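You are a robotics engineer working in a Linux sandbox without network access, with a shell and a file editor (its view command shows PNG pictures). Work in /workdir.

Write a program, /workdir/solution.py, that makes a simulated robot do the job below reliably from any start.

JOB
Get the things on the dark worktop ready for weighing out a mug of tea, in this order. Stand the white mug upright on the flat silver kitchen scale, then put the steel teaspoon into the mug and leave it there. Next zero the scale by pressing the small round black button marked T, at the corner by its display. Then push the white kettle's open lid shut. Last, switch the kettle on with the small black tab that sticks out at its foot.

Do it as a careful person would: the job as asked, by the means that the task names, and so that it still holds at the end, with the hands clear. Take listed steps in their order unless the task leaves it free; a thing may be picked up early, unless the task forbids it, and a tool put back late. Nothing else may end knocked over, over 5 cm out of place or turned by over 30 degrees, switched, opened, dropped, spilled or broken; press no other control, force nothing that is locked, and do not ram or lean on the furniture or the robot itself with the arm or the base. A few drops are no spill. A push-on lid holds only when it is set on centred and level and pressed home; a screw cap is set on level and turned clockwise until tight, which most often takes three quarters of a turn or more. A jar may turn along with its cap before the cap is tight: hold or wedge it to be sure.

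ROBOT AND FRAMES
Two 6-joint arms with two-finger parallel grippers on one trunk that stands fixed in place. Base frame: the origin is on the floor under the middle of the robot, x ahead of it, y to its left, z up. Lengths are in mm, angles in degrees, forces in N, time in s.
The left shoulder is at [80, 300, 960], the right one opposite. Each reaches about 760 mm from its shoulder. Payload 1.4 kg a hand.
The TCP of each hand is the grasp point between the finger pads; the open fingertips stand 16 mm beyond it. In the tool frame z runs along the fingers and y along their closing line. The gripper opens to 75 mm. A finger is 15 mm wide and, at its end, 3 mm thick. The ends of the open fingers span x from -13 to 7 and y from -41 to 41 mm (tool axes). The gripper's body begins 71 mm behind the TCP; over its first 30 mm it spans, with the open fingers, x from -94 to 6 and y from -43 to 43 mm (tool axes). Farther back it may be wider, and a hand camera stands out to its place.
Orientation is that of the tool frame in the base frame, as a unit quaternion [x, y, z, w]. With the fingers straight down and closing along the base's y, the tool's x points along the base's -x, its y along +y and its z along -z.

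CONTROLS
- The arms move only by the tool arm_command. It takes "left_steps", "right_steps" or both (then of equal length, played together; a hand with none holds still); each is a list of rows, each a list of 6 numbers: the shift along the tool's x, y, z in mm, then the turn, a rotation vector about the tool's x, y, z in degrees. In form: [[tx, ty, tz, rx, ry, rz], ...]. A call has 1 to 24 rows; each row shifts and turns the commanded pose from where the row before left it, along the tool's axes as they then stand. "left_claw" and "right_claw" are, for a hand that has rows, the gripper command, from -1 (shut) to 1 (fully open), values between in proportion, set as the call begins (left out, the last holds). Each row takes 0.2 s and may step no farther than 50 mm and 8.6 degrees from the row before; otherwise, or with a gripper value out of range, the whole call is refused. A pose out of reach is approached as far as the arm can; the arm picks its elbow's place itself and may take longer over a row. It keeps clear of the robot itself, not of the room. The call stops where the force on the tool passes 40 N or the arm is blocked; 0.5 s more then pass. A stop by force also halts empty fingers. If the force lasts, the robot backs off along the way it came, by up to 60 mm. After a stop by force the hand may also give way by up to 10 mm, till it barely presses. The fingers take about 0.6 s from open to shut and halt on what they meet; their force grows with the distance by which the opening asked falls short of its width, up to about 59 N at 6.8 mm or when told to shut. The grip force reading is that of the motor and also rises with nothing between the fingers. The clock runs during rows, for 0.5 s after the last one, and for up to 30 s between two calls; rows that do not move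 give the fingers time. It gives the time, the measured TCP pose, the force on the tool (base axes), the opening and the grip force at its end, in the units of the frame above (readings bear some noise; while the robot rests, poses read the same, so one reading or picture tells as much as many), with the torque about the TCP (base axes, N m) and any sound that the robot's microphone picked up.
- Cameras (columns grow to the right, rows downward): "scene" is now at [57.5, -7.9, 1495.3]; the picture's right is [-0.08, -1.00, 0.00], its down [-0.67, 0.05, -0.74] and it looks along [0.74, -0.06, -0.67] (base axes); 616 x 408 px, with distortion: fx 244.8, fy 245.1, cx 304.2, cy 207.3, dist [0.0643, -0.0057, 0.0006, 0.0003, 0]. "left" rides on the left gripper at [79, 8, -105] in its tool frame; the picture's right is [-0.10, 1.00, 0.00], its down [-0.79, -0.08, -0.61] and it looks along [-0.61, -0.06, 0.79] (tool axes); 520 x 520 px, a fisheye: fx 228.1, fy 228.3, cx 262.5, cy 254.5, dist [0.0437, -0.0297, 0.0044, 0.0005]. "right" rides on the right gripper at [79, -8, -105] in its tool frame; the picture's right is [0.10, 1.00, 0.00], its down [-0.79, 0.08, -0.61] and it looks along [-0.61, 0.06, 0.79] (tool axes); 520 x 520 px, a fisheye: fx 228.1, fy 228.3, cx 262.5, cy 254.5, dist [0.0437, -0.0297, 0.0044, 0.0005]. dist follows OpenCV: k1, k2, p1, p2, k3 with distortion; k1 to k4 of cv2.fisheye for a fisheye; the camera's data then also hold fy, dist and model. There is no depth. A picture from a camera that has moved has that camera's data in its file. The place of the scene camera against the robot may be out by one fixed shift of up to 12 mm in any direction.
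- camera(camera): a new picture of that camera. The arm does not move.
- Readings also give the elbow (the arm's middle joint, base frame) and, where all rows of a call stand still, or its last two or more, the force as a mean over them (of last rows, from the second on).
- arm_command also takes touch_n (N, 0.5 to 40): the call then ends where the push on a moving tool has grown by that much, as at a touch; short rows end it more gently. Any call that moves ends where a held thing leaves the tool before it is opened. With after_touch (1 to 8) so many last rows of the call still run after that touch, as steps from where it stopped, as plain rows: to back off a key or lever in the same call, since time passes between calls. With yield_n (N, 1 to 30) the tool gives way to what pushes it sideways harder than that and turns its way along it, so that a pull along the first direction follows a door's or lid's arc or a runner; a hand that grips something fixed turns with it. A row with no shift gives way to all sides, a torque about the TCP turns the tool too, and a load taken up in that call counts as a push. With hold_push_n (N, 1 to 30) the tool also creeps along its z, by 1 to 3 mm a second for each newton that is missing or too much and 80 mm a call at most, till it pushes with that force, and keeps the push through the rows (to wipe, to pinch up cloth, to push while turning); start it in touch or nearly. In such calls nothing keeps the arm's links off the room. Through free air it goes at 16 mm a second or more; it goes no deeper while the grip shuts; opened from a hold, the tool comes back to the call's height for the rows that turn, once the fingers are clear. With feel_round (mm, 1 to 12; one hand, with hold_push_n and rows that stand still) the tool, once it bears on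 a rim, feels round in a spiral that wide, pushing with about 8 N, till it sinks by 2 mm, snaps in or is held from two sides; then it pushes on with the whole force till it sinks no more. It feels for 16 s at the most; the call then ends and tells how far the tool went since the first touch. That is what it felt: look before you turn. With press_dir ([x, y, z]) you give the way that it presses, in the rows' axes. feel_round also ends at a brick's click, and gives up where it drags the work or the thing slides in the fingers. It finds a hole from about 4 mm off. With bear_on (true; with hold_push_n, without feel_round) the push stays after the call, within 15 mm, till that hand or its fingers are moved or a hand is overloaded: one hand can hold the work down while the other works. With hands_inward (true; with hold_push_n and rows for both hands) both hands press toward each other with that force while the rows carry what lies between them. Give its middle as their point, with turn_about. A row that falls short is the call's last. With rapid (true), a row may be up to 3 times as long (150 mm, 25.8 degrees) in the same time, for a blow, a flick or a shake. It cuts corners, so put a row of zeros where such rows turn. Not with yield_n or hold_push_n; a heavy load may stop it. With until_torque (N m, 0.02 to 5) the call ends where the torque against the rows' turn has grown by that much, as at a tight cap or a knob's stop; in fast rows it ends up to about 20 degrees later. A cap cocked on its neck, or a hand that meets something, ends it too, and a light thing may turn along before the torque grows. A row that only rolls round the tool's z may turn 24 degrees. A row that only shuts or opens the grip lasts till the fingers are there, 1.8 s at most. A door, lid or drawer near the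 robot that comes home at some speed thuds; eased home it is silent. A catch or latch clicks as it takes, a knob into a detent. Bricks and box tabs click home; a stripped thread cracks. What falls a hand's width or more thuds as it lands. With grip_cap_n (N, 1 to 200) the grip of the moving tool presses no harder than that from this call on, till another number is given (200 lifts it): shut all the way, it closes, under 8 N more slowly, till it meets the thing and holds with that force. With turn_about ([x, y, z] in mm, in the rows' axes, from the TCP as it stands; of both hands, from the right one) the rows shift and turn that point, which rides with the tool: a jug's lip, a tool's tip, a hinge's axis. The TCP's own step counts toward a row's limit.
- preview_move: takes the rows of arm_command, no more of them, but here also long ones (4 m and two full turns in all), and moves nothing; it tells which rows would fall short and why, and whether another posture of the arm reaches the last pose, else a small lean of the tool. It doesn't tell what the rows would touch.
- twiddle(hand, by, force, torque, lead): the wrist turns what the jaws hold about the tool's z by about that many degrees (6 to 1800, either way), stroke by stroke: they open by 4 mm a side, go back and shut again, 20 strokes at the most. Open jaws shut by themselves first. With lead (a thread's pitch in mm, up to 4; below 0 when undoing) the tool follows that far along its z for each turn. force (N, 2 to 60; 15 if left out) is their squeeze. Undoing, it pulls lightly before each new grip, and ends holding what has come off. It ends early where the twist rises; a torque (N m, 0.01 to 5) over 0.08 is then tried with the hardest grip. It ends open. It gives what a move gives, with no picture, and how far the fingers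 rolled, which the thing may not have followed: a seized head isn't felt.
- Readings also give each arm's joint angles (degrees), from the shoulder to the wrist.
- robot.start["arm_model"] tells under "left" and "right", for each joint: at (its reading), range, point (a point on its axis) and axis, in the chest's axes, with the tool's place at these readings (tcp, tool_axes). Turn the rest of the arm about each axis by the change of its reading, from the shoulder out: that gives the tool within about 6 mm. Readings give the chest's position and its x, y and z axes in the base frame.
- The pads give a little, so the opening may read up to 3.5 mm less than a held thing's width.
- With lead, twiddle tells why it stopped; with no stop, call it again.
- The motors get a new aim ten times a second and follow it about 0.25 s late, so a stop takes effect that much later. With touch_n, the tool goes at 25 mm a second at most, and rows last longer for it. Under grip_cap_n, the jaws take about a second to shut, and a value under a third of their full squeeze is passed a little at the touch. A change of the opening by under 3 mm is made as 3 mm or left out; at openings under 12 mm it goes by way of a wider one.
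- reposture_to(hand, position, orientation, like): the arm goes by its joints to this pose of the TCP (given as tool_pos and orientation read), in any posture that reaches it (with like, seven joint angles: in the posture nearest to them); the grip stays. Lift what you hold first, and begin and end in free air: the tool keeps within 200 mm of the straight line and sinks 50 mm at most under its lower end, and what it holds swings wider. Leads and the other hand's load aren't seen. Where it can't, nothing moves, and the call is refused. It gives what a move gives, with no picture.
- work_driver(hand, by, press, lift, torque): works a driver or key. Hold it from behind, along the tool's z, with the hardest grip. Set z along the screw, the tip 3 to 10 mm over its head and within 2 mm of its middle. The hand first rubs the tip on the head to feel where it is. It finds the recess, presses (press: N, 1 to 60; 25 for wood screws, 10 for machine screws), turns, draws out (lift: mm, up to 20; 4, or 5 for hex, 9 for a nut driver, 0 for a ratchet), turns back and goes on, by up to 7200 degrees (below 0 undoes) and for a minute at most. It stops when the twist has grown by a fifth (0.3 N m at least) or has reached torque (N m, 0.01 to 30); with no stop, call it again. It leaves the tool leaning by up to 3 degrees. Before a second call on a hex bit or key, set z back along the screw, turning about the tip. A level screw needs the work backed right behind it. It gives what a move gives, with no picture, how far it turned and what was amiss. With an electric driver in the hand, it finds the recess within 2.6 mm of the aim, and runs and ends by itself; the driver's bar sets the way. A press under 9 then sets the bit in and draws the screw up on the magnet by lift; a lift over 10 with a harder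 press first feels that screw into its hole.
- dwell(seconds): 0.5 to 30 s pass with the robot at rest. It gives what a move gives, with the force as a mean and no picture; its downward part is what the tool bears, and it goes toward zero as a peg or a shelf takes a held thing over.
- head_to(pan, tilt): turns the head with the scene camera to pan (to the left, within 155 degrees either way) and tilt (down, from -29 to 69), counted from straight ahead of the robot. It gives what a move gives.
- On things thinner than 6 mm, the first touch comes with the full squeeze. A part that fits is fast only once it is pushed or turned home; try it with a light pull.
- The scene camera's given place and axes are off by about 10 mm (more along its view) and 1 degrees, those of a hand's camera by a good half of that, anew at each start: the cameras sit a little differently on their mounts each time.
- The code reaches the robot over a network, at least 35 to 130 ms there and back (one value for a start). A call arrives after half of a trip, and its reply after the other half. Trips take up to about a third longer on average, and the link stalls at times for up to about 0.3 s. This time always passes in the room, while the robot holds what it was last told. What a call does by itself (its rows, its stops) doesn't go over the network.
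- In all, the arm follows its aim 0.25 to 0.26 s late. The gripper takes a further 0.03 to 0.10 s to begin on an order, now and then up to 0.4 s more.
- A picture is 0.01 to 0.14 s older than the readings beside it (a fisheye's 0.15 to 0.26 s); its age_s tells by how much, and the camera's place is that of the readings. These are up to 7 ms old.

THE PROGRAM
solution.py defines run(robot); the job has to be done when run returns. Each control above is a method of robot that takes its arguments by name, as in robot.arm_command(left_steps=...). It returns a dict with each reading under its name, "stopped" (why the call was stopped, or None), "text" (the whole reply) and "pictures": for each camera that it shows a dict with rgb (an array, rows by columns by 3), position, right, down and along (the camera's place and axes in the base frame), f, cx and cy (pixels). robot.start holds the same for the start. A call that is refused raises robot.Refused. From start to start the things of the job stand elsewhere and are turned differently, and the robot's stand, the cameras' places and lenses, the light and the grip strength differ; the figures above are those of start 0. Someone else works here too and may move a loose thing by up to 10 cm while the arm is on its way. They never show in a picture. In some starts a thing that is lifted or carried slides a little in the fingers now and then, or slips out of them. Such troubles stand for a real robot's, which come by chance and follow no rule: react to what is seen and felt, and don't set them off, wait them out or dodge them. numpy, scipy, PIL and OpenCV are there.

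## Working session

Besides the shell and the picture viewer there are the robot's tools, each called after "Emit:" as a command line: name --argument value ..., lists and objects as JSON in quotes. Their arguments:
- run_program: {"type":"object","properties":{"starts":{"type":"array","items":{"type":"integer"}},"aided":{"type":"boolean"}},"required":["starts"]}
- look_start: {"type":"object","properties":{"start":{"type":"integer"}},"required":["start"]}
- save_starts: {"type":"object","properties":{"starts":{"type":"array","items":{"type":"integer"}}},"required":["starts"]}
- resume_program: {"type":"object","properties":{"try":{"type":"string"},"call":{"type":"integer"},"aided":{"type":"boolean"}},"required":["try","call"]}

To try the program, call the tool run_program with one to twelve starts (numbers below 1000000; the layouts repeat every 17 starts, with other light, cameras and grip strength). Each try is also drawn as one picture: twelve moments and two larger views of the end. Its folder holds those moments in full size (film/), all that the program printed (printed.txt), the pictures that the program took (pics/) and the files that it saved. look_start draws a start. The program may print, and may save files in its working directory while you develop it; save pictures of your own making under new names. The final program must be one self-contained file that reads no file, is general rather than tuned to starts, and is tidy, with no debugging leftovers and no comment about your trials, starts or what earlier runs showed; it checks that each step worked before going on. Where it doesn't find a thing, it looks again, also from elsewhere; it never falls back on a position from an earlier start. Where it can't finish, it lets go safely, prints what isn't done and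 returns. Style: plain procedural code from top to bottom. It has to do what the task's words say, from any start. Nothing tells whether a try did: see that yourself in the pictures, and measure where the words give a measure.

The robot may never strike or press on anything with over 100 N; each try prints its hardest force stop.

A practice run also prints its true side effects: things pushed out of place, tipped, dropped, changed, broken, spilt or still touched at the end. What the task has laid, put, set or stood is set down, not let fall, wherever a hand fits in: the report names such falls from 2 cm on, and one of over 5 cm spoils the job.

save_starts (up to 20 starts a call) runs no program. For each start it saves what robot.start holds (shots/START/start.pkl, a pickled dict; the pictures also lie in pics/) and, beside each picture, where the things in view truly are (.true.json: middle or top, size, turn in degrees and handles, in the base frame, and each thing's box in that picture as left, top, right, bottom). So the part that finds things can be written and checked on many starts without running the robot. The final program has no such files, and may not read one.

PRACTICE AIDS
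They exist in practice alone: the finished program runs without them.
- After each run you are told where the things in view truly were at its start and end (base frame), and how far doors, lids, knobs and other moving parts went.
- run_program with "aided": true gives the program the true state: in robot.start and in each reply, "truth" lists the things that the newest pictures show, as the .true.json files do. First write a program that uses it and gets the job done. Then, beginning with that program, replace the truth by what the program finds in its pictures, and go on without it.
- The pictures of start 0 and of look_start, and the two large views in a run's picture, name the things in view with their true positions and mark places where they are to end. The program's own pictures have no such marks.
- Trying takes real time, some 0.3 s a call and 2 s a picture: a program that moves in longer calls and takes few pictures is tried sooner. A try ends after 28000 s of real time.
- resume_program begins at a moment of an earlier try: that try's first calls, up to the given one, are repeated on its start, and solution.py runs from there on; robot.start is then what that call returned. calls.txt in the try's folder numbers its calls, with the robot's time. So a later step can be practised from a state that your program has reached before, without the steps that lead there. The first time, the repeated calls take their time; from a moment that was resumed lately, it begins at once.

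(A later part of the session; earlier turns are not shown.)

Emit:
run_program --starts '[72,110,111,112,113,114,115,116,117,118,119,120]'

```text
start 72: the program ran to its end; ended at 563 s after 256 calls; force stops 0; side effects: none; picture: runs/027_start72/film.png
truly, at the start (base frame, mm): mug middle [554.0, -186.0, 957.0], turned -5.0 degrees; kitchen scale pan top [637.0, 192.0, 928.0], turned 180.0 degrees; teaspoon middle [640.0, -45.0, 917.0], turned 90.0 degrees; kitchen scale tare button middle [582.0, 296.0, 929.0], slid to -0.0 (shut 0.0, open 2.0); kettle lid middle [763.0, -155.0, 1182.0], turned to 82.0 degrees (shut 0.0, open 82.0); kettle switch middle [665.0, -157.0, 948.0], turned to 0.0 degrees (shut 0.0, open 14.0); kitchen scale middle [637.0, 210.0, 919.0], turned 180.0 degrees; kitchen timer middle [750.0, -330.0, 927.0], turned -90.0 degrees; dial middle [750.0, -330.0, 958.0], turned to 0.0 degrees (shut 0.0, open 355.0); top sink counter drawer middle [719.0, -89.0, 787.0], slid to 0.0 (shut 0.0, open 475.0); kettle base middle [762.0, -102.0, 921.0], turned -90.0 degrees; kettle middle [762.0, -133.0, 1024.0], turned -90.0 degrees
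truly, at the end (base frame, mm): mug middle [655.0, 196.0, 975.0], turned 20.0 degrees; kitchen scale pan top [637.0, 192.0, 928.0], turned -180.0 degrees; teaspoon middle [662.0, 173.0, 1003.0], turned 156.0 degrees; tea mug top [638.0, 190.0, 935.0], turned 20.0 degrees; kitchen scale tare button middle [582.0, 296.0, 929.0], slid to -0.0 (shut 0.0, open 2.0); kettle lid middle [763.0, -105.0, 1125.0], turned to -0.0 degrees (shut 0.0, open 82.0); kettle switch middle [667.0, -157.0, 939.0], turned to 14.0 degrees (shut 0.0, open 14.0)
truly, parts that move: kitchen scale tare button slides from 0 (shut) to 2 (open) mm: -0 at the start, -0 to 2 on the way, -0 at the end; kettle lid turns from 0 (shut) to 82 (open) degrees: 82 at the start, -0 to 82 on the way, -0 at the end; kettle switch turns from 0 (shut) to 14 (open) degrees: 0 at the start, 0 to 14 on the way, 14 at the end; dial turns from 0 (shut) to 355 (open) degrees: 0 at the start, 0 to 0 on the way, 0 at the end; top sink counter drawer slides from 0 (shut) to 475 (open) mm: 0 at the start, 0 to 0 on the way, 0 at the end; second sink counter drawer slides from 0 (shut) to 475 (open) mm: 0 at the start, 0 to 0 on the way, 0 at the end

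start 110: the program ran to its end; ended at 379 s after 171 calls; force stops 0; side effects: none; picture: runs/027_start110/film.png
truly, at the start (base frame, mm): mug middle [496.0, -447.0, 957.0], turned 62.0 degrees; kitchen scale pan top [587.0, 42.0, 928.0], turned 180.0 degrees; teaspoon middle [490.0, -211.0, 917.0], turned -48.0 degrees; kitchen scale tare button middle [532.0, 146.0, 929.0], slid to -0.0 (shut 0.0, open 2.0); kettle lid middle [713.0, -305.0, 1182.0], turned to 82.0 degrees (shut 0.0, open 82.0); kettle switch middle [615.0, -307.0, 948.0], turned to 0.0 degrees (shut 0.0, open 14.0); kitchen scale middle [587.0, 60.0, 919.0], turned 180.0 degrees
truly, at the end (base frame, mm): mug middle [596.0, 39.0, 975.0], turned 44.0 degrees; kitchen scale pan top [588.0, 42.0, 928.0], turned 180.0 degrees; teaspoon middle [602.0, 47.0, 1002.0], turned -146.0 degrees; tea mug top [583.0, 27.0, 935.0], turned 44.0 degrees; kitchen scale tare button middle [533.0, 146.0, 929.0], slid to -0.0 (shut 0.0, open 2.0); kettle lid middle [713.0, -255.0, 1125.0], turned to -0.0 degrees (shut 0.0, open 82.0); kettle switch middle [617.0, -307.0, 939.0], turned to 14.0 degrees (shut 0.0, open 14.0); dial middle [700.0, -480.0, 958.0], turned to 0.0 degrees (shut 0.0, open 355.0); kitchen timer middle [700.0, -480.0, 927.0], turned -90.0 degrees
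truly, parts that move: kitchen scale tare button slides from 0 (shut) to 2 (open) mm: -0 at the start, -0 to 2 on the way, -0 at the end; kettle lid turns from 0 (shut) to 82 (open) degrees: 82 at the start, -0 to 82 on the way, -0 at the end; kettle switch turns from 0 (shut) to 14 (open) degrees: 0 at the start, 0 to 14 on the way, 14 at the end; dial turns from 0 (shut) to 355 (open) degrees: 0 at the start, 0 to 0 on the way, 0 at the end; top sink counter drawer slides from 0 (shut) to 475 (open) mm: 0 at the start, 0 to 0 on the way, 0 at the end; second sink counter drawer slides from 0 (shut) to 475 (open) mm: 0 at the start, 0 to 0 on the way, 0 at the end

start 111: the program ran to its end; ended at 383 s after 174 calls; force stops 0; side effects: none; picture: runs/027_start111/film.png
truly, at the start (base frame, mm): mug middle [529.0, -482.0, 957.0], turned -138.0 degrees; kitchen scale pan top [587.0, 42.0, 928.0], turned 180.0 degrees; teaspoon middle [469.0, -233.0, 917.0], turned 66.0 degrees; tea mug top [542.0, -470.0, 917.0], turned -138.0 degrees; kitchen scale tare button middle [532.0, 146.0, 929.0], slid to -0.0 (shut 0.0, open 2.0); kettle lid middle [713.0, -305.0, 1182.0], turned to 82.0 degrees (shut 0.0, open 82.0); kettle switch middle [615.0, -307.0, 948.0], turned to 0.0 degrees (shut 0.0, open 14.0); kitchen scale middle [587.0, 60.0, 919.0], turned 180.0 degrees
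truly, at the end (base frame, mm): mug middle [576.0, 34.0, 975.0], turned -57.0 degrees; teaspoon middle [587.0, 65.0, 1001.0], turned -150.0 degrees; tea mug top [567.0, 49.0, 935.0], turned -57.0 degrees; kitchen scale tare button middle [533.0, 146.0, 929.0], slid to -0.0 (shut 0.0, open 2.0); kettle lid middle [713.0, -255.0, 1125.0], turned to -0.0 degrees (shut 0.0, open 82.0); kettle switch middle [617.0, -307.0, 939.0], turned to 14.0 degrees (shut 0.0, open 14.0); dial middle [700.0, -480.0, 958.0], turned to 0.0 degrees (shut 0.0, open 355.0); kitchen timer middle [700.0, -480.0, 927.0], turned -90.0 degrees
truly, parts that move: kitchen scale tare button slides from 0 (shut) to 2 (open) mm: -0 at the start, -0 to 2 on the way, -0 at the end; kettle lid turns from 0 (shut) to 82 (open) degrees: 82 at the start, -0 to 82 on the way, -0 at the end; kettle switch turns from 0 (shut) to 14 (open) degrees: 0 at the start, 0 to 14 on the way, 14 at the end; dial turns from 0 (shut) to 355 (open) degrees: 0 at the start, 0 to 0 on the way, 0 at the end; top sink counter drawer slides from 0 (shut) to 475 (open) mm: 0 at the start, 0 to 0 on the way, 0 at the end; second sink counter drawer slides from 0 (shut) to 475 (open) mm: 0 at the start, 0 to 0 on the way, 0 at the end

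start 112: the program ran to its end; ended at 433 s after 198 calls; force stops 0; side effects: none; picture: runs/027_start112/film.png
truly, at the start (base frame, mm): mug middle [544.0, -368.0, 957.0], turned -53.0 degrees; kitchen scale pan top [587.0, 42.0, 928.0], turned 180.0 degrees; teaspoon middle [529.0, -112.0, 917.0], turned -18.0 degrees; tea mug top [533.0, -354.0, 917.0], turned -53.0 degrees; kitchen scale tare button middle [532.0, 146.0, 929.0], slid to -0.0 (shut 0.0, open 2.0); kettle lid middle [713.0, -305.0, 1182.0], turned to 82.0 degrees (shut 0.0, open 82.0); kettle switch middle [615.0, -307.0, 948.0], turned to 0.0 degrees (shut 0.0, open 14.0); kitchen scale middle [587.0, 60.0, 919.0], turned 180.0 degrees
truly, at the end (base frame, mm): mug middle [595.0, 31.0, 975.0], turned -28.0 degrees; kitchen scale pan top [588.0, 42.0, 928.0], turned 180.0 degrees; teaspoon middle [595.0, 54.0, 999.0], turned -109.0 degrees; tea mug top [579.0, 39.0, 935.0], turned -28.0 degrees; kitchen scale tare button middle [533.0, 146.0, 929.0], slid to -0.0 (shut 0.0, open 2.0); kettle lid middle [713.0, -255.0, 1125.0], turned to -0.0 degrees (shut 0.0, open 82.0); kettle switch middle [617.0, -307.0, 939.0], turned to 14.0 degrees (shut 0.0, open 14.0); dial middle [700.0, -480.0, 958.0], turned to 0.0 degrees (shut 0.0, open 355.0); kitchen timer middle [700.0, -480.0, 927.0], turned -90.0 degrees; kettle middle [712.0, -283.0, 1024.0], turned -90.0 degrees
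truly, parts that move: kitchen scale tare button slides from 0 (shut) to 2 (open) mm: -0 at the start, -0 to 2 on the way, -0 at the end; kettle lid turns from 0 (shut) to 82 (open) degrees: 82 at the start, -0 to 82 on the way, -0 at the end; kettle switch turns from 0 (shut) to 14 (open) degrees: 0 at the start, 0 to 14 on the way, 14 at the end; dial turns from 0 (shut) to 355 (open) degrees: 0 at the start, 0 to 0 on the way, 0 at the end; top sink counter drawer slides from 0 (shut) to 475 (open) mm: 0 at the start, 0 to 0 on the way, 0 at the end; second sink counter drawer slides from 0 (shut) to 475 (open) mm: 0 at the start, 0 to 0 on the way, 0 at the end

start 113: the program ran to its end; ended at 435 s after 204 calls; force stops 0; side effects: none; picture: runs/027_start113/film.png
truly, at the start (base frame, mm): mug middle [506.0, -484.0, 957.0], turned -6.0 degrees; kitchen scale pan top [587.0, 42.0, 928.0], turned 180.0 degrees; teaspoon middle [499.0, -253.0, 917.0], turned -72.0 degrees; kitchen scale tare button middle [532.0, 146.0, 929.0], slid to -0.0 (shut 0.0, open 2.0); kettle lid middle [713.0, -305.0, 1182.0], turned to 82.0 degrees (shut 0.0, open 82.0); kettle switch middle [615.0, -307.0, 948.0], turned to 0.0 degrees (shut 0.0, open 14.0); kitchen scale middle [587.0, 60.0, 919.0], turned 180.0 degrees
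truly, at the end (base frame, mm): mug middle [602.0, 25.0, 975.0], turned -40.0 degrees; kitchen scale pan top [587.0, 42.0, 928.0], turned 180.0 degrees; teaspoon middle [606.0, 54.0, 1000.0], turned -154.0 degrees; tea mug top [588.0, 37.0, 935.0], turned -40.0 degrees; kitchen scale tare button middle [533.0, 146.0, 929.0], slid to -0.0 (shut 0.0, open 2.0); kettle lid middle [713.0, -255.0, 1125.0], turned to -0.0 degrees (shut 0.0, open 82.0); kettle switch middle [617.0, -307.0, 938.0], turned to 14.0 degrees (shut 0.0, open 14.0); dial middle [700.0, -480.0, 958.0], turned to 0.0 degrees (shut 0.0, open 355.0); kitchen timer middle [700.0, -480.0, 927.0], turned -90.0 degrees
truly, parts that move: kitchen scale tare button slides from 0 (shut) to 2 (open) mm: -0 at the start, -0 to 2 on the way, -0 at the end; kettle lid turns from 0 (shut) to 82 (open) degrees: 82 at the start, -0 to 82 on the way, -0 at the end; kettle switch turns from 0 (shut) to 14 (open) degrees: 0 at the start, 0 to 14 on the way, 14 at the end; dial turns from 0 (shut) to 355 (open) degrees: 0 at the start, 0 to 0 on the way, 0 at the end; top sink counter drawer slides from 0 (shut) to 475 (open) mm: 0 at the start, 0 to 0 on the way, 0 at the end; second sink counter drawer slides from 0 (shut) to 475 (open) mm: 0 at the start, 0 to 0 on the way, 0 at the end

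start 114: the program ran to its end; ended at 445 s after 203 calls; force stops 0; side effects: none; picture: runs/027_start114/film.png
truly, at the start (base frame, mm): mug middle [553.0, -219.0, 957.0], turned 89.0 degrees; kitchen scale pan top [637.0, 192.0, 928.0], turned 180.0 degrees; teaspoon middle [507.0, 35.0, 917.0], turned -79.0 degrees; kitchen scale tare button middle [582.0, 296.0, 929.0], slid to -0.0 (shut 0.0, open 2.0); kettle lid middle [763.0, -155.0, 1182.0], turned to 82.0 degrees (shut 0.0, open 82.0); kettle switch middle [665.0, -157.0, 948.0], turned to 0.0 degrees (shut 0.0, open 14.0); kitchen scale middle [637.0, 210.0, 919.0], turned 180.0 degrees; kitchen timer middle [750.0, -330.0, 927.0], turned -90.0 degrees; dial middle [750.0, -330.0, 958.0], turned to 0.0 degrees (shut 0.0, open 355.0); top sink counter drawer middle [719.0, -89.0, 787.0], slid to 0.0 (shut 0.0, open 475.0); kettle base middle [762.0, -102.0, 921.0], turned -90.0 degrees; kettle middle [762.0, -133.0, 1024.0], turned -90.0 degrees
truly, at the end (base frame, mm): mug middle [650.0, 199.0, 975.0], turned 42.0 degrees; kitchen scale pan top [638.0, 192.0, 928.0], turned 180.0 degrees; teaspoon middle [656.0, 175.0, 999.0], turned 148.0 degrees; tea mug top [636.0, 187.0, 935.0], turned 42.0 degrees; kitchen scale tare button middle [583.0, 296.0, 929.0], slid to -0.0 (shut 0.0, open 2.0); kettle lid middle [763.0, -105.0, 1125.0], turned to -0.0 degrees (shut 0.0, open 82.0); kettle switch middle [667.0, -157.0, 939.0], turned to 14.0 degrees (shut 0.0, open 14.0)
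truly, parts that move: kitchen scale tare button slides from 0 (shut) to 2 (open) mm: -0 at the start, -0 to 2 on the way, -0 at the end; kettle lid turns from 0 (shut) to 82 (open) degrees: 82 at the start, -0 to 82 on the way, -0 at the end; kettle switch turns from 0 (shut) to 14 (open) degrees: 0 at the start, 0 to 14 on the way, 14 at the end; dial turns from 0 (shut) to 355 (open) degrees: 0 at the start, 0 to 0 on the way, 0 at the end; top sink counter drawer slides from 0 (shut) to 475 (open) mm: 0 at the start, 0 to 0 on the way, 0 at the end; second sink counter drawer slides from 0 (shut) to 475 (open) mm: 0 at the start, 0 to 0 on the way, 0 at the end

start 115: the program ran to its end; ended at 381 s after 170 calls; force stops 0; side effects: none; picture: runs/027_start115/film.png
truly, at the start (base frame, mm): mug middle [546.0, -355.0, 957.0], turned -84.0 degrees; kitchen scale pan top [587.0, 42.0, 928.0], turned 180.0 degrees; teaspoon middle [451.0, -99.0, 917.0], turned 72.0 degrees; kitchen scale tare button middle [532.0, 146.0, 929.0], slid to -0.0 (shut 0.0, open 2.0); kettle lid middle [713.0, -305.0, 1182.0], turned to 82.0 degrees (shut 0.0, open 82.0); kettle switch middle [615.0, -307.0, 948.0], turned to 0.0 degrees (shut 0.0, open 14.0); kitchen scale middle [587.0, 60.0, 919.0], turned 180.0 degrees; top sink counter drawer middle [669.0, -239.0, 787.0], slid to 0.0 (shut 0.0, open 475.0); kettle base middle [712.0, -252.0, 921.0], turned -90.0 degrees; kettle middle [712.0, -283.0, 1024.0], turned -90.0 degrees; kitchen timer middle [700.0, -480.0, 927.0], turned -90.0 degrees; dial middle [700.0, -480.0, 958.0], turned to 0.0 degrees (shut 0.0, open 355.0); second sink counter drawer middle [669.0, -239.0, 641.0], slid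 to 0.0 (shut 0.0, open 475.0)
truly, at the end (base frame, mm): mug middle [585.0, 50.0, 975.0], turned -6.0 degrees; teaspoon middle [585.0, 62.0, 998.0], turned 168.0 degrees; tea mug top [567.0, 52.0, 935.0], turned -6.0 degrees; kitchen scale tare button middle [533.0, 146.0, 929.0], slid to -0.0 (shut 0.0, open 2.0); kettle lid middle [713.0, -255.0, 1125.0], turned to -0.0 degrees (shut 0.0, open 82.0); kettle switch middle [617.0, -307.0, 939.0], turned to 14.0 degrees (shut 0.0, open 14.0); dial middle [700.0, -480.0, 958.0], turned to 0.0 degrees (shut 0.0, open 355.0); kitchen timer middle [700.0, -480.0, 927.0], turned -90.0 degrees
truly, parts that move: kitchen scale tare button slides from 0 (shut) to 2 (open) mm: -0 at the start, -0 to 2 on the way, -0 at the end; kettle lid turns from 0 (shut) to 82 (open) degrees: 82 at the start, -0 to 82 on the way, -0 at the end; kettle switch turns from 0 (shut) to 14 (open) degrees: 0 at the start, 0 to 14 on the way, 14 at the end; top sink counter drawer slides from 0 (shut) to 475 (open) mm: 0 at the start, 0 to 0 on the way, 0 at the end; dial turns from 0 (shut) to 355 (open) degrees: 0 at the start, 0 to 0 on the way, 0 at the end; second sink counter drawer slides from 0 (shut) to 475 (open) mm: 0 at the start, 0 to 0 on the way, 0 at the end

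start 116: the program ran to its end; ended at 489 s after 218 calls; force stops 0; side effects: none; picture: runs/027_start116/film.png
truly, at the start (base frame, mm): mug middle [565.0, -306.0, 957.0], turned -19.0 degrees; kitchen scale pan top [637.0, 192.0, 928.0], turned 180.0 degrees; teaspoon middle [495.0, -48.0, 917.0], turned 97.0 degrees; tea mug top [548.0, -300.0, 917.0], turned -19.0 degrees; kitchen scale tare button middle [582.0, 296.0, 929.0], slid to -0.0 (shut 0.0, open 2.0); kettle lid middle [763.0, -155.0, 1182.0], turned to 82.0 degrees (shut 0.0, open 82.0); kettle switch middle [665.0, -157.0, 948.0], turned to 0.0 degrees (shut 0.0, open 14.0); kitchen scale middle [637.0, 210.0, 919.0], turned 180.0 degrees
truly, at the end (base frame, mm): mug middle [649.0, 188.0, 975.0], turned 4.0 degrees; kitchen scale pan top [637.0, 192.0, 928.0], turned -180.0 degrees; teaspoon middle [608.0, 193.0, 1000.0], turned -19.0 degrees; tea mug top [631.0, 187.0, 935.0], turned 4.0 degrees; kitchen scale tare button middle [582.0, 296.0, 929.0], slid to -0.0 (shut 0.0, open 2.0); kettle lid middle [763.0, -105.0, 1125.0], turned to -0.0 degrees (shut 0.0, open 82.0); kettle switch middle [667.0, -157.0, 939.0], turned to 14.0 degrees (shut 0.0, open 14.0); kitchen scale middle [637.0, 210.0, 919.0], turned -180.0 degrees
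truly, parts that move: kitchen scale tare button slides from 0 (shut) to 2 (open) mm: -0 at the start, -0 to 2 on the way, -0 at the end; kettle lid turns from 0 (shut) to 82 (open) degrees: 82 at the start, -0 to 82 on the way, -0 at the end; kettle switch turns from 0 (shut) to 14 (open) degrees: 0 at the start, 0 to 14 on the way, 14 at the end; top sink counter drawer slides from 0 (shut) to 475 (open) mm: 0 at the start, 0 to 0 on the way, 0 at the end; dial turns from 0 (shut) to 355 (open) degrees: 0 at the start, 0 to 0 on the way, 0 at the end; second sink counter drawer slides from 0 (shut) to 475 (open) mm: 0 at the start, 0 to 0 on the way, 0 at the end

start 117: the program ran to its end; ended at 385 s after 177 calls; force stops 0; side effects: none; picture: runs/027_start117/film.png
truly, at the start (base frame, mm): mug middle [485.0, -418.0, 957.0], turned -80.0 degrees; kitchen scale pan top [587.0, 42.0, 928.0], turned 180.0 degrees; teaspoon middle [494.0, -265.0, 917.0], turned 79.0 degrees; tea mug top [482.0, -400.0, 917.0], turned -80.0 degrees; kitchen scale tare button middle [532.0, 146.0, 929.0], slid to -0.0 (shut 0.0, open 2.0); kettle lid middle [713.0, -305.0, 1182.0], turned to 82.0 degrees (shut 0.0, open 82.0); kettle switch middle [615.0, -307.0, 948.0], turned to 0.0 degrees (shut 0.0, open 14.0); kitchen scale middle [587.0, 60.0, 919.0], turned 180.0 degrees
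truly, at the end (base frame, mm): mug middle [594.0, 40.0, 975.0], turned 23.0 degrees; kitchen scale pan top [588.0, 42.0, 928.0], turned 180.0 degrees; teaspoon middle [601.0, 44.0, 1001.0], turned -151.0 degrees; tea mug top [578.0, 33.0, 935.0], turned 23.0 degrees; kitchen scale tare button middle [533.0, 146.0, 929.0], slid to -0.0 (shut 0.0, open 2.0); kettle lid middle [713.0, -255.0, 1125.0], turned to -0.0 degrees (shut 0.0, open 82.0); kettle switch middle [616.0, -307.0, 939.0], turned to 14.0 degrees (shut 0.0, open 14.0); dial middle [700.0, -480.0, 958.0], turned to 0.0 degrees (shut 0.0, open 355.0); kitchen timer middle [700.0, -480.0, 927.0], turned -90.0 degrees
truly, parts that move: kitchen scale tare button slides from 0 (shut) to 2 (open) mm: -0 at the start, -0 to 2 on the way, -0 at the end; kettle lid turns from 0 (shut) to 82 (open) degrees: 82 at the start, -0 to 82 on the way, -0 at the end; kettle switch turns from 0 (shut) to 14 (open) degrees: 0 at the start, 0 to 14 on the way, 14 at the end; dial turns from 0 (shut) to 355 (open) degrees: 0 at the start, 0 to 0 on the way, 0 at the end; top sink counter drawer slides from 0 (shut) to 475 (open) mm: 0 at the start, 0 to 0 on the way, 0 at the end; second sink counter drawer slides from 0 (shut) to 475 (open) mm: 0 at the start, 0 to 0 on the way, 0 at the end

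start 118: the program ran to its end; ended at 521 s after 237 calls; force stops 0; side effects: none; picture: runs/027_start118/film.png
truly, at the start (base frame, mm): mug middle [548.0, -516.0, 957.0], turned 5.0 degrees; kitchen scale pan top [587.0, 42.0, 928.0], turned 180.0 degrees; teaspoon middle [558.0, -89.0, 917.0], turned 173.0 degrees; tea mug top [530.0, -518.0, 917.0], turned 5.0 degrees; kitchen scale tare button middle [532.0, 146.0, 929.0], slid to -0.0 (shut 0.0, open 2.0); kettle lid middle [713.0, -305.0, 1182.0], turned to 82.0 degrees (shut 0.0, open 82.0); kettle switch middle [615.0, -307.0, 948.0], turned to 0.0 degrees (shut 0.0, open 14.0); kitchen scale middle [587.0, 60.0, 919.0], turned 180.0 degrees
truly, at the end (base frame, mm): mug middle [588.0, 53.0, 975.0], turned 25.0 degrees; kitchen scale pan top [588.0, 42.0, 928.0], turned 180.0 degrees; teaspoon middle [581.0, 60.0, 996.0], turned -118.0 degrees; tea mug top [572.0, 45.0, 935.0], turned 25.0 degrees; kitchen scale tare button middle [533.0, 146.0, 929.0], slid to -0.0 (shut 0.0, open 2.0); kettle lid middle [713.0, -255.0, 1125.0], turned to -0.0 degrees (shut 0.0, open 82.0); kettle switch middle [616.0, -307.0, 939.0], turned to 14.0 degrees (shut 0.0, open 14.0); dial middle [700.0, -480.0, 958.0], turned to 0.0 degrees (shut 0.0, open 355.0); kitchen timer middle [700.0, -480.0, 927.0], turned -90.0 degrees; kettle middle [712.0, -283.0, 1024.0], turned -90.0 degrees
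truly, parts that move: kitchen scale tare button slides from 0 (shut) to 2 (open) mm: -0 at the start, -0 to 2 on the way, -0 at the end; kettle lid turns from 0 (shut) to 82 (open) degrees: 82 at the start, -0 to 82 on the way, -0 at the end; kettle switch turns from 0 (shut) to 14 (open) degrees: 0 at the start, 0 to 14 on the way, 14 at the end; dial turns from 0 (shut) to 355 (open) degrees: 0 at the start, 0 to 0 on the way, 0 at the end; top sink counter drawer slides from 0 (shut) to 475 (open) mm: 0 at the start, 0 to 0 on the way, 0 at the end; second sink counter drawer slides from 0 (shut) to 475 (open) mm: 0 at the start, 0 to 0 on the way, 0 at the end

start 119: the program ran to its end; ended at 528 s after 248 calls; force stops 0; side effects: none; picture: runs/027_start119/film.png
truly, at the start (base frame, mm): mug middle [614.0, -355.0, 957.0], turned 142.0 degrees; kitchen scale pan top [637.0, 192.0, 928.0], turned 180.0 degrees; teaspoon middle [599.0, -126.0, 917.0], turned -134.0 degrees; tea mug top [628.0, -366.0, 917.0], turned 142.0 degrees; kitchen scale tare button middle [582.0, 296.0, 929.0], slid to -0.0 (shut 0.0, open 2.0); kettle lid middle [763.0, -155.0, 1182.0], turned to 82.0 degrees (shut 0.0, open 82.0); kettle switch middle [665.0, -157.0, 948.0], turned to 0.0 degrees (shut 0.0, open 14.0); kitchen scale middle [637.0, 210.0, 919.0], turned 180.0 degrees
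truly, at the end (base frame, mm): mug middle [632.0, 201.0, 975.0], turned 152.0 degrees; kitchen scale pan top [638.0, 192.0, 928.0], turned 180.0 degrees; teaspoon middle [657.0, 174.0, 999.0], turned 102.0 degrees; tea mug top [648.0, 193.0, 935.0], turned 152.0 degrees; kitchen scale tare button middle [583.0, 296.0, 929.0], slid to -0.0 (shut 0.0, open 2.0); kettle lid middle [763.0, -105.0, 1125.0], turned to -0.0 degrees (shut 0.0, open 82.0); kettle switch middle [667.0, -157.0, 939.0], turned to 14.0 degrees (shut 0.0, open 14.0)
truly, parts that move: kitchen scale tare button slides from 0 (shut) to 2 (open) mm: -0 at the start, -0 to 2 on the way, -0 at the end; kettle lid turns from 0 (shut) to 82 (open) degrees: 82 at the start, -0 to 82 on the way, -0 at the end; kettle switch turns from 0 (shut) to 14 (open) degrees: 0 at the start, 0 to 14 on the way, 14 at the end; top sink counter drawer slides from 0 (shut) to 475 (open) mm: 0 at the start, 0 to 0 on the way, 0 at the end; dial turns from 0 (shut) to 355 (open) degrees: 0 at the start, 0 to 0 on the way, 0 at the end; second sink counter drawer slides from 0 (shut) to 475 (open) mm: 0 at the start, 0 to 0 on the way, 0 at the end

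start 120: the program ran to its end; ended at 480 s after 221 calls; force stops 0; side effects: none; picture: runs/027_start120/film.png
truly, at the start (base frame, mm): mug middle [525.0, -400.0, 957.0], turned 43.0 degrees; kitchen scale pan top [637.0, 92.0, 928.0], turned 180.0 degrees; teaspoon middle [562.0, -214.0, 917.0], turned -52.0 degrees; tea mug top [512.0, -412.0, 917.0], turned 43.0 degrees; kitchen scale tare button middle [582.0, 196.0, 929.0], slid to -0.0 (shut 0.0, open 2.0); kettle lid middle [763.0, -255.0, 1182.0], turned to 82.0 degrees (shut 0.0, open 82.0); kettle switch middle [665.0, -257.0, 948.0], turned to 0.0 degrees (shut 0.0, open 14.0); kitchen scale middle [637.0, 110.0, 919.0], turned 180.0 degrees
truly, at the end (base frame, mm): mug middle [652.0, 101.0, 975.0], turned 48.0 degrees; kitchen scale pan top [637.0, 92.0, 928.0], turned -180.0 degrees; teaspoon middle [639.0, 89.0, 1005.0], turned 47.0 degrees; tea mug top [640.0, 88.0, 935.0], turned 48.0 degrees; kitchen scale tare button middle [582.0, 196.0, 929.0], slid to -0.0 (shut 0.0, open 2.0); kettle lid middle [763.0, -205.0, 1125.0], turned to -0.0 degrees (shut 0.0, open 82.0); kettle switch middle [667.0, -257.0, 939.0], turned to 14.0 degrees (shut 0.0, open 14.0)
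truly, parts that move: kitchen scale tare button slides from 0 (shut) to 2 (open) mm: -0 at the start, -0 to 2 on the way, -0 at the end; kettle lid turns from 0 (shut) to 82 (open) degrees: 82 at the start, -0 to 82 on the way, -0 at the end; kettle switch turns from 0 (shut) to 14 (open) degrees: 0 at the start, 0 to 14 on the way, 14 at the end; top sink counter drawer slides from 0 (shut) to 475 (open) mm: 0 at the start, 0 to 0 on the way, 0 at the end; dial turns from 0 (shut) to 355 (open) degrees: 0 at the start, 0 to 0 on the way, 0 at the end; second sink counter drawer slides from 0 (shut) to 475 (open) mm: 0 at the start, 0 to 0 on the way, 0 at the end
```

```bash
cd /workdir && python3 dev/brief.py 'runs/027_*'; grep -h -A0 '^ *= [01]\.[0-9][0-9]\[' runs/027_*/log.txt | awk '{print $2}' | cut -c1-4 | tr '\n' ' '
```

```text
027_start110 | mu rF 2.2 | sp rF 1.6 <#120 tip[531.2 148.2 18.1] heard: click> lid:T <#141 tip[687.3 -283.1 266.5] heard: click> lid:F <#164 tip[615.9 -305.7 30.2] heard: click> 
027_start111 | mu rF 2.6 | sp rF 1.6 <#123 tip[537.5 148.3 17.9] heard: click> lid:T <#143 tip[689.5 -285.3 270.4] heard: click> lid:F <#167 tip[614.3 -306.2 30.7] heard: click> 
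027_start112 | mu rF 1.5 GRASP-FAIL | mu rF 1.4 | sp rF 3.2 <#148 tip[528.0 144.1 18.2] heard: click> lid:T <#168 tip[678.2 -292.1 268.3] heard: click> lid:F <#191 tip[606.1 -312.4 30.2] heard: click> 
027_start113 | mu rh 3.9 | mu lF 0.6 | sp rF 1.5 <#154 tip[531.7 155.8 18.7] heard: click> lid:T <#174 tip[690.7 -275.3 275.0] heard: click> lid:F <#197 tip[619.0 -299.2 30.3] heard: click> 
027_start114 | mu rh 4.4 | mu lF 1.0 | sp lF 2.5 <#153 tip[591.3 293.1 18.2] heard: click> lid:T <#173 tip[740.6 -142.7 280.6] heard: click> lid:F <#196 tip[666.8 -164.6 29.9] heard: click> 
027_start115 | mu rF 2.3 | sp rF 2.1 <#119 tip[524.8 158.4 17.6] heard: click> lid:T <#140 tip[688.5 -272.0 273.8] heard: click> lid:F <#163 tip[618.5 -297.5 31.1] heard: click> 
027_start116 | mu rh 3.7 | mu lF 0.7 NOTSEEN | mu lF 4.2 | sp rF 3.0 <#165 tip[572.2 295.9 17.7] heard: click> lid:T <#185 tip[728.9 -133.1 276.4] heard: click> lid:F <#211 tip[643.7 -159.2 27.8] heard: click> 
027_start117 | mu rF 2.1 | sp rF 1.5 <#124 tip[534.6 145.0 17.7] heard: click> lid:T <#144 tip[686.5 -285.1 270.0] heard: click> lid:F <#170 tip[608.2 -308.7 28.5] heard: click> 
027_start118 | mu rF 2.0 | sp rh 5.2 | sp rF 2.0 <#128 tip[532.8 -134.4 76.0] the held thing left the tool> | sp rF 3.9 <#186 tip[543.1 128.7 19.8] heard: click> lid:T <#207 tip[675.8 -309.0 266.8] heard: click> lid:F <#230 tip[600.3 -325.9 28.2] heard: click> 
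027_start119 | mu rh 4.1 | mu lF 0.6 | sp rh 8.2 | sp lF 4.2 <#195 tip[589.2 307.6 19.1] heard: click> lid:T <#215 tip[749.7 -124.2 277.1] heard: click> lid:F <#241 tip[679.3 -145.7 30.9] heard: click> 
027_start120 | mu rh 3.4 NOTSEEN | mu rh 3.4 | mu lF 0.6 | sp rF 2.1 <#169 tip[564.0 209.4 18.5] heard: click> lid:T <#190 tip[727.1 -224.0 280.6] heard: click> lid:F <#214 tip[656.5 -243.9 30.4] heard: click> 
027_start72 | mu rh 3.7 <#39 tip[575.9 -99.4 148.1] the held thing left the tool> | mu lF 1.0 | sp rRAKE 7.4 | sp rh 6.9 | sp lF 4.2 <#204 tip[589.3 289.4 18.3] heard: click> lid:T <#224 tip[737.3 -144.7 280.2] heard: click> lid:F <#249 tip[665.5 -164.3 29.8] heard: click> 
1.94  1.56  1.51  1.61  1.73  1.97  1.79  1.61  1.71  1.67  1.53  1.84  1.64  1.87  1.67  1.66  1.76  1.60  1.50  1.34  1.62  1.68  1.74  1.76  1.29  1.47  1.46  1.51 
```

View /workdir/runs/027_start72/film.png

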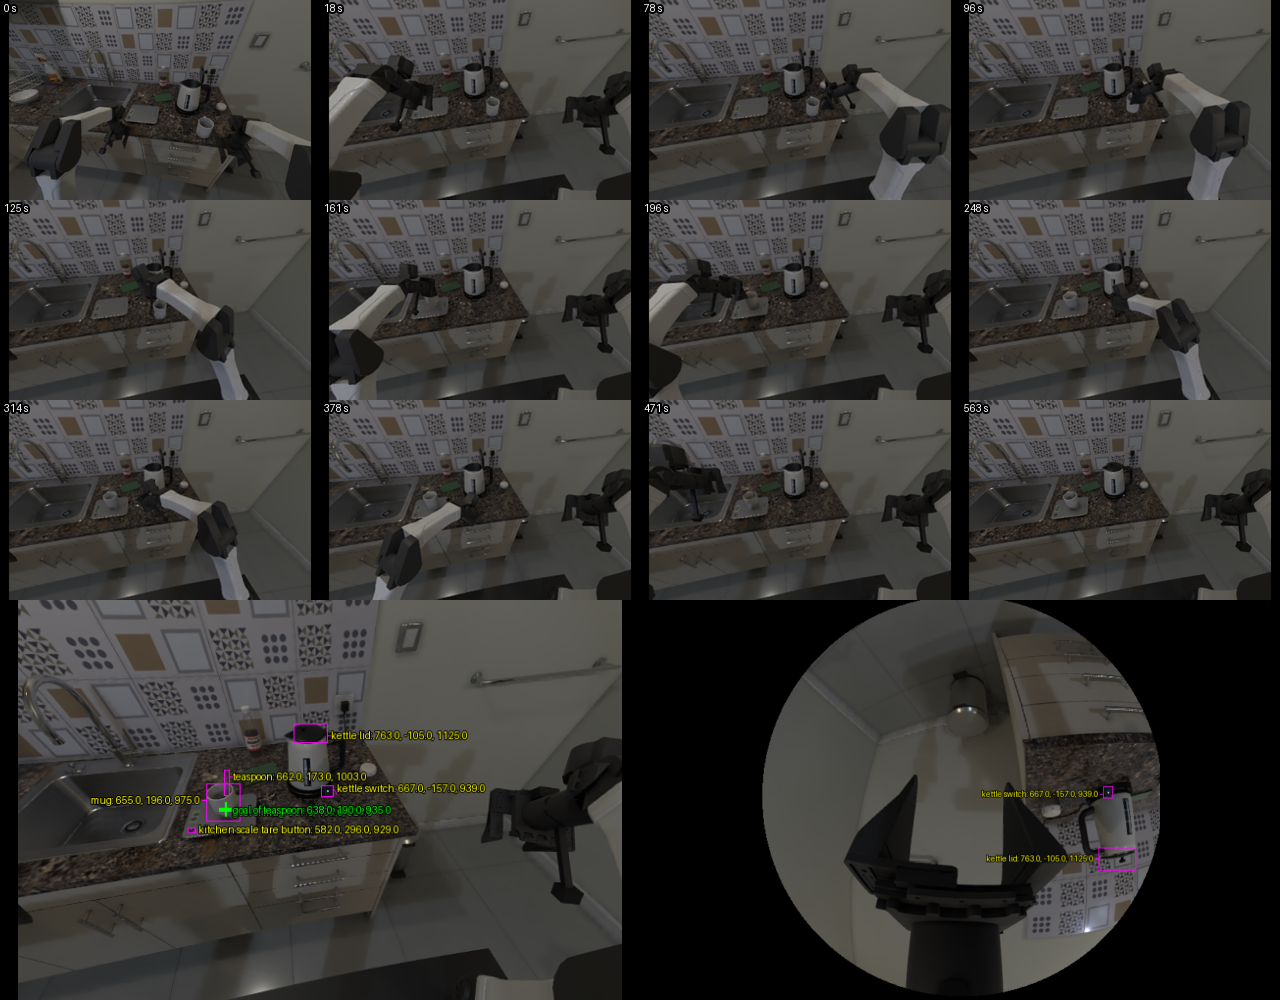

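```bash
cd /workdir && grep -n -B12 -A14 'held thing left' runs/027_start72/log.txt | cut -c1-190; grep -n -B8 -A22 'held thing left' runs/027_start118/log.txt | cut -c1-190
```

```text
31-  = [539 -192 912 yaw -6] (0.1s)
32-  grasp 
33-    #31 t82 r W46 tip[486.3 -224.0 117.0] F-2 lag[2 2 -2 0 -0 1] w45.9 g0   
34-    #32 t83 r  tip[487.4 -221.4 115.4] F-1 lag[2 2 -2 0 -0 1] w45.9 g0    miss[-1 -0 1]
35-    #33 t86 r  tip[510.2 -164.7 80.1] F1 lag[1 -0 -8 -0 1 -0] w45.9 g0    miss[1 2 6]
36-    #34 t87 r  tip[509.3 -166.5 73.6] F0 lag[0 -0 -6 -1 1 -0] w45.9 g0    miss[1 0 -2]
37-    #35 t90 r W0 tip[511.3 -168.1 73.2] F0 lag[-2 1 -6 0 1 0] w8.7 g58   
38-    #36 t92 r  tip[512.2 -167.8 74.3] F-1 lag[-2 1 -7 -0 1 0] w8.7 g58    EXERT 3.0
39-    #37 t94 r  tip[505.5 -168.1 104.5] F-6 lag[1 1 1 0 0 -0] w8.7 g58    miss[-3 -1 -8]
40-    #38 t96 r  tip[507.7 -167.5 114.1] F-6 lag[1 1 -2 0 0 -0] w8.7 g58    miss[-0 0 3]
41-  = True (0.1s)
42-  deliver 
43:    #39 t100 r  tip[575.9 -99.4 148.1] F-0 lag[0 -0 0 -0 -0 0] w0.0 g44 stopped in row 12 (right hand): the held thing left the tool; the commanded pose is now the measured one   miss[10 
44-    #41 LOOK 8 right drift[0.4 -2.1 -2.5 -0.5 0.3 0.0]
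45-  = None (1.2s)
46-  #42 t104 r  tip[576.3 -98.9 144.3] F1 lag[-0 0 0 -0 0 0] w0.0 g44    EXERT 0.0
47-  #43 t106 r W13 tip[576.4 -99.1 144.3] F-0 lag[-0 0 -0 0 -0 0] w14.0 g0   
48-  #44 t108 r W46 tip[576.2 -98.8 144.3] F0 lag[0 -0 -0 0 -0 -0] w45.9 g0   
49-  #45 t110 r  tip[535.4 -136.8 187.3] F2 lag[-3 -2 4 0 -0 0] w45.9 g0    miss[3 2 -4]
50-  #46 t113 r W75 tip[534.2 -137.0 186.3] F-1 lag[-2 -2 5 0 -0 0] w75.0 g0   
51-  search mug near 599 -133 912
52-    #47 t115 r  tip[592.5 -128.1 173.1] F-0 lag[-1 1 -2 -0 0 -0] w75.0 g0    miss[1 -1 2]
53-    #49 LOOK 9 right drift[-0.5 -0.9 -1.9 -0.6 0.2 0.0]
54-    #50 t120 r  tip[577.1 -152.8 145.9] F0 lag[1 -1 -3 0 0 1] w75.0 g0    miss[-1 1 3]
55-    #52 LOOK 10 right drift[-1.2 -0.4 -0.0 -0.1 -0.0 0.0]
56-    #53 t125 r  tip[575.9 -114.3 167.8] F-2 lag[1 2 -0 0 -0 -0] w75.0 g0    miss[-1 -2 0]
57-    #55 LOOK 11 right drift[0.4 0.7 -3.1 -1.2 0.1 0.2]
139-    #122 t282 r  tip[523.2 -156.0 3.8] F6 lag[-0 -1 -12 -0 1 -0] w31.9 g0    miss[-0 -0 8]
140-    #123 t284 r  tip[522.9 -155.9 3.6] F5 lag[0 -1 -12 -0 1 -0] w31.6 g0    EXERT -1.0
141-    #124 t288 r W0 tip[520.9 -155.9 0.8] F1 lag[2 -1 -9 -0 0 0] w5.9 g51   
142-    #125 t290 r  tip[523.4 -155.3 1.2] F4 lag[-0 -1 -9 -0 1 0] w6.4 g21    EXERT 0.2
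143-    #126 t293 r  tip[522.4 -155.8 32.5] F-1 lag[1 -1 -2 -0 1 0] w6.4 g20    miss[-1 0 -7]
144-    #127 t294 r  tip[522.7 -156.0 38.7] F-4 lag[1 -1 -3 -0 1 0] w6.4 g21    miss[-0 -0 0]
145-  = True (0.1s)
146-  deliver 
147:    #128 t297 r  tip[532.8 -134.4 76.0] F-1 lag[-0 -0 0 -0 0 -0] w0.0 g46 stopped in row 6 (right hand): the held thing left the tool; the commanded pose is now the measured one   miss[-
148-    #130 LOOK 22 right drift[2.0 -1.6 -0.6 -0.0 0.6 0.4]
149-  = None (1.0s)
150-  #131 t300 r  tip[533.3 -136.6 75.0] F-0 lag[-0 0 -0 -0 -0 0] w0.0 g46    EXERT 0.0
151-  #132 t302 r W13 tip[533.2 -136.4 75.0] F-1 lag[-0 0 -0 -0 -0 0] w14.0 g0   
152-  #133 t304 r W32 tip[533.2 -136.4 75.1] F-1 lag[-0 0 -0 0 -0 0] w31.9 g0   
153-  #134 t307 r  tip[507.7 -153.1 147.9] F-4 lag[1 -1 -0 -0 0 0] w31.9 g0    miss[-1 1 -0]
154-  #135 t309 r W75 tip[507.7 -153.6 146.5] F-3 lag[0 -0 1 -0 0 0] w75.0 g0   
155-  search spoon near 527 -156 914
156-    #136 t313 r  tip[525.3 -145.8 109.4] F0 lag[1 -0 4 0 -1 -1] w75.0 g0    miss[-1 0 -4]
157-    #138 LOOK 23 right drift[1.2 -0.3 -1.1 -0.3 0.4 0.4]
158-    #139 t317 r  tip[523.5 -142.0 137.7] F1 lag[-0 0 -2 -0 0 0] w75.0 g0    miss[0 -0 2]
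159-    #141 LOOK 24 right drift[1.6 -0.3 -0.3 0.2 0.4 0.2]
160-    #142 t323 r  tip[516.2 -140.4 109.5] F2 lag[-0 1 3 0 -1 -0] w75.0 g0    miss[0 -1 -3]
161-    #144 LOOK 25 right drift[2.3 -2.9 -1.8 -1.0 0.5 0.1]
162-    spoon_matches 
163-    = 1.50[484 -122 914 yaw -164] 0.84[549 -245 914 yaw -16] (8.6s)
164-  = [484 -122 914 yaw -164] (9.9s)
165-  plan_transfer spoon[484 -122 914 yaw -164]
166-  = right final=final cost 3.9 goal [589 23 1021 yaw 180] J[18 45 54 66 6 24] -> J[44 38 93 -53 -47 -9] (1.7s)
167-  #145 t337 r  tip[488.9 -126.6 73.2] F-4 lag[0 0 -5 -0 1 0] w75.0 g0    miss[-0 -0 5]
168-  #147 LOOK 26 right drift[1.7 -1.2 0.5 -0.4 0.0 0.1]
169-  seen_in_place 
```

```bash
cd /workdir && for f in $(grep -l 'held thing left' runs/0{1,2}*/log.txt); do echo $f; grep -B3 'held thing left' $f | grep '#' | cut -c1-130; done; grep -n -A12 '^  grasp' runs/027_start112/log.txt | head -24 | cut -c1-150
```

```text
runs/011_start42/log.txt
#147 t281 r  tip[499.9 -202.7 0.4] F6 lag[0 -2 -8 -0 1 -0] w23.8 g0    EXERT -1.0
#148 t283 r W12 tip[499.5 -203.1 0.4] F4 lag[1 -2 -8 0 1 -1] w11.8 g0   
#150 t288 r  tip[499.8 -203.1 0.5] F2 lag[0 -2 -8 -0 1 -1] w5.4 g8    EXERT 0.0
#151 t291 r  tip[492.9 -206.2 25.7] F-1 lag[0 0 0 0 0 0] w0.0 g16 stopped in row 11 (right hand): the held thing left the tool; th
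#211 t401 r W12 tip[481.2 -215.2 -0.3] F4 lag[-1 -0 -9 -0 1 0] w12.0 g1   
#212 t403 r W0 tip[481.8 -215.3 -0.3] F4 lag[-2 -0 -9 -0 1 0] w5.0 g57   
#213 t404 r  tip[482.3 -215.0 -0.1] F2 lag[-2 -0 -10 -0 1 0] w5.0 g57    EXERT 0.0
#214 t408 r  tip[475.9 -216.7 23.0] F-2 lag[-0 0 0 -0 0 0] w0.0 g44 stopped in row 13 (right hand): the held thing left the tool; 
runs/012_start56/log.txt
    #70 t140 l  tip[522.6 -133.4 74.5] F-2 lag[-0 -1 -5 0 0 -0] w46.0 g0    miss[-0 -0 -0]
    #71 t142 l W0 tip[523.4 -133.6 74.8] F0 lag[-1 -1 -5 0 0 -0] w7.8 g58   
    #72 t144 l  tip[524.6 -133.3 76.1] F-3 lag[-2 -1 -6 0 1 -0] w7.8 g58    EXERT 3.0
    #73 t147 l  tip[527.0 -139.4 132.3] F1 lag[0 -0 0 -0 -0 -0] w0.0 g44 stopped in row 10 (left hand): the held thing left the to
runs/013_start64/log.txt
    #88 t179 r  tip[444.7 -110.0 37.5] F-2 lag[1 0 5 0 -1 -0] w1.8 g36    miss[-0 -0 -1]
    #89 t182 r  tip[402.8 -123.2 82.8] F1 lag[0 0 -0 0 -0 -0] w0.0 g14 stopped in row 12 (right hand): the held thing left the too
runs/025_start106/log.txt
    #153 t296 r W0 tip[592.8 -69.7 0.4] F4 lag[-1 0 -11 -1 1 0] w6.2 g41   
    #154 t298 r  tip[594.6 -69.3 1.0] F2 lag[-3 -0 -11 -1 1 0] w6.2 g40    EXERT 0.2
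    #155 t301 r  tip[588.5 -72.1 27.5] F-2 lag[-0 1 -1 -0 0 0] w5.9 g41    miss[-3 -1 -10]
    #156 t302 r  tip[590.9 -70.7 36.1] F-0 lag[0 -0 0 0 -0 -0] w0.0 g28 stopped in row 5 (right hand): the held thing left the too
runs/025_start72/log.txt
    #34 t68 r  tip[508.3 -165.6 73.1] F1 lag[-0 -1 -5 -0 1 -0] w45.9 g0    miss[0 1 -2]
    #35 t70 r W0 tip[508.9 -165.9 72.8] F1 lag[-1 -0 -5 -0 1 -0] w9.0 g58   
    #36 t72 r  tip[510.4 -165.9 74.1] F-1 lag[-2 -0 -7 -0 1 -0] w9.0 g58    EXERT 3.0
    #37 t75 r  tip[512.4 -166.0 112.6] F-0 lag[-0 0 0 -0 0 0] w0.0 g44 stopped in row 11 (right hand): the held thing left the too
    #92 t183 l  tip[553.5 -85.2 76.0] F-2 lag[-1 -4 -3 0 -0 -0] w45.9 g0    miss[-1 1 2]
    #93 t185 l W0 tip[554.9 -85.2 77.3] F1 lag[-3 -4 -4 1 0 -0] w7.8 g58   
    #94 t187 l  tip[556.2 -85.4 78.9] F-4 lag[-4 -3 -6 0 0 -1] w7.6 g58    EXERT 3.0
    #95 t189 l  tip[562.3 -91.7 123.8] F-1 lag[-0 -0 0 -0 0 -0] w0.0 g42 stopped in row 7 (left hand): the held thing left the too
    #218 t443 r  tip[574.3 -183.4 61.5] F2 lag[-17 -64 -22 -1 -2 -81] w6.2 g19   
    #219 t447 r  tip[565.4 -231.8 61.5] F-2 lag[-9 -19 -22 -0 -0 -40] w6.2 g19   
    #220 t450 r  tip[561.2 -247.2 53.8] F0 lag[-0 -0 0 -0 0 0] w0.0 g45 stopped in row 9 (right hand): the held thing left the too
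runs/027_start118/log.txt
    #127 t294 r  tip[522.7 -156.0 38.7] F-4 lag[1 -1 -3 -0 1 0] w6.4 g21    miss[-0 -0 0]
    #128 t297 r  tip[532.8 -134.4 76.0] F-1 lag[-0 -0 0 -0 0 -0] w0.0 g46 stopped in row 6 (right hand): the held thing left the t
runs/027_start72/log.txt
    #38 t96 r  tip[507.7 -167.5 114.1] F-6 lag[1 1 -2 0 0 -0] w8.7 g58    miss[-0 0 3]
    #39 t100 r  tip[575.9 -99.4 148.1] F-0 lag[0 -0 0 -0 -0 0] w0.0 g44 stopped in row 12 (right hand): the held thing left the to
32:  grasp 
33-    #31 t80 r W46 tip[470.2 -380.1 116.8] F-2 lag[0 2 -1 0 -0 0] w46.1 g0   
34-    #32 t83 r  tip[502.1 -329.8 71.8] F1 lag[-2 1 2 -1 -0 0] w46.1 g0    miss[2 1 -2]
35-    #33 t84 r  tip[499.8 -330.4 72.2] F0 lag[-2 1 3 -0 -0 0] w46.1 g0    miss[-0 0 -2]
36-    #34 t87 r W0 tip[500.4 -331.4 72.7] F0 lag[-2 1 3 -0 -0 0] w9.8 g54   
37-    #35 t88 r  tip[500.7 -331.5 74.6] F-3 lag[-2 2 1 0 0 -0] w9.1 g54    EXERT 3.0
38-    #36 t91 r  tip[498.7 -330.4 109.0] F-5 lag[-1 1 4 0 0 -0] w7.4 g54    miss[-1 1 -3]
39-    #37 t94 r  tip[499.9 -331.5 77.0] F0 lag[-1 1 -2 0 -0 0] w7.4 g54    miss[0 -0 6]
40-    #38 t96 r  tip[499.6 -331.4 76.2] F3 lag[-1 1 -1 0 -0 0] w7.4 g54    EXERT -0.5
41-  = False (0.1s)
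42-  #39 t98 r  tip[499.3 -331.8 76.1] F1 lag[-1 2 -1 0 -0 0] w7.4 g54    EXERT 0.0
43-  #40 t101 r W13 tip[499.6 -331.5 76.5] F-1 lag[-1 1 -1 0 0 0] w14.6 g0   
44-  #41 t103 r W46 tip[499.6 -331.4 76.5] F-1 lag[-1 1 -1 0 0 0] w45.4 g0   
--
61:  grasp 
62-    #56 t134 r W46 tip[468.8 -339.0 110.6] F1 lag[-0 1 4 -0 -1 0] w46.1 g0   
63-    #57 t135 r  tip[468.0 -339.6 114.5] F0 lag[-2 -0 3 -0 -0 0] w46.1 g0    miss[2 1 1]
64-    #58 t138 r  tip[511.3 -313.3 80.1] F2 lag[2 1 -3 -0 0 -0] w46.1 g0    miss[-4 -1 6]
65-    #59 t139 r  tip[514.1 -311.9 72.5] F-1 lag[2 1 -0 -0 -0 0] w46.1 g0    miss[-1 1 -3]
66-    #60 t142 r W0 tip[515.8 -312.9 73.9] F-1 lag[1 1 -2 0 0 -0] w8.3 g54   
67-    #61 t143 r  tip[516.9 -312.8 75.4] F-3 lag[-0 1 -3 0 1 0] w8.3 g54    EXERT 3.0
68-    #62 t146 r  tip[515.6 -312.7 103.3] F-5 lag[-1 2 6 0 -0 0] w8.3 g53    miss[1 -0 -9]
69-    #63 t148 r  tip[515.6 -312.5 108.7] F-4 lag[-2 2 8 0 -1 0] w8.3 g54    miss[0 -0 -2]
70-  = True (0.1s)
```

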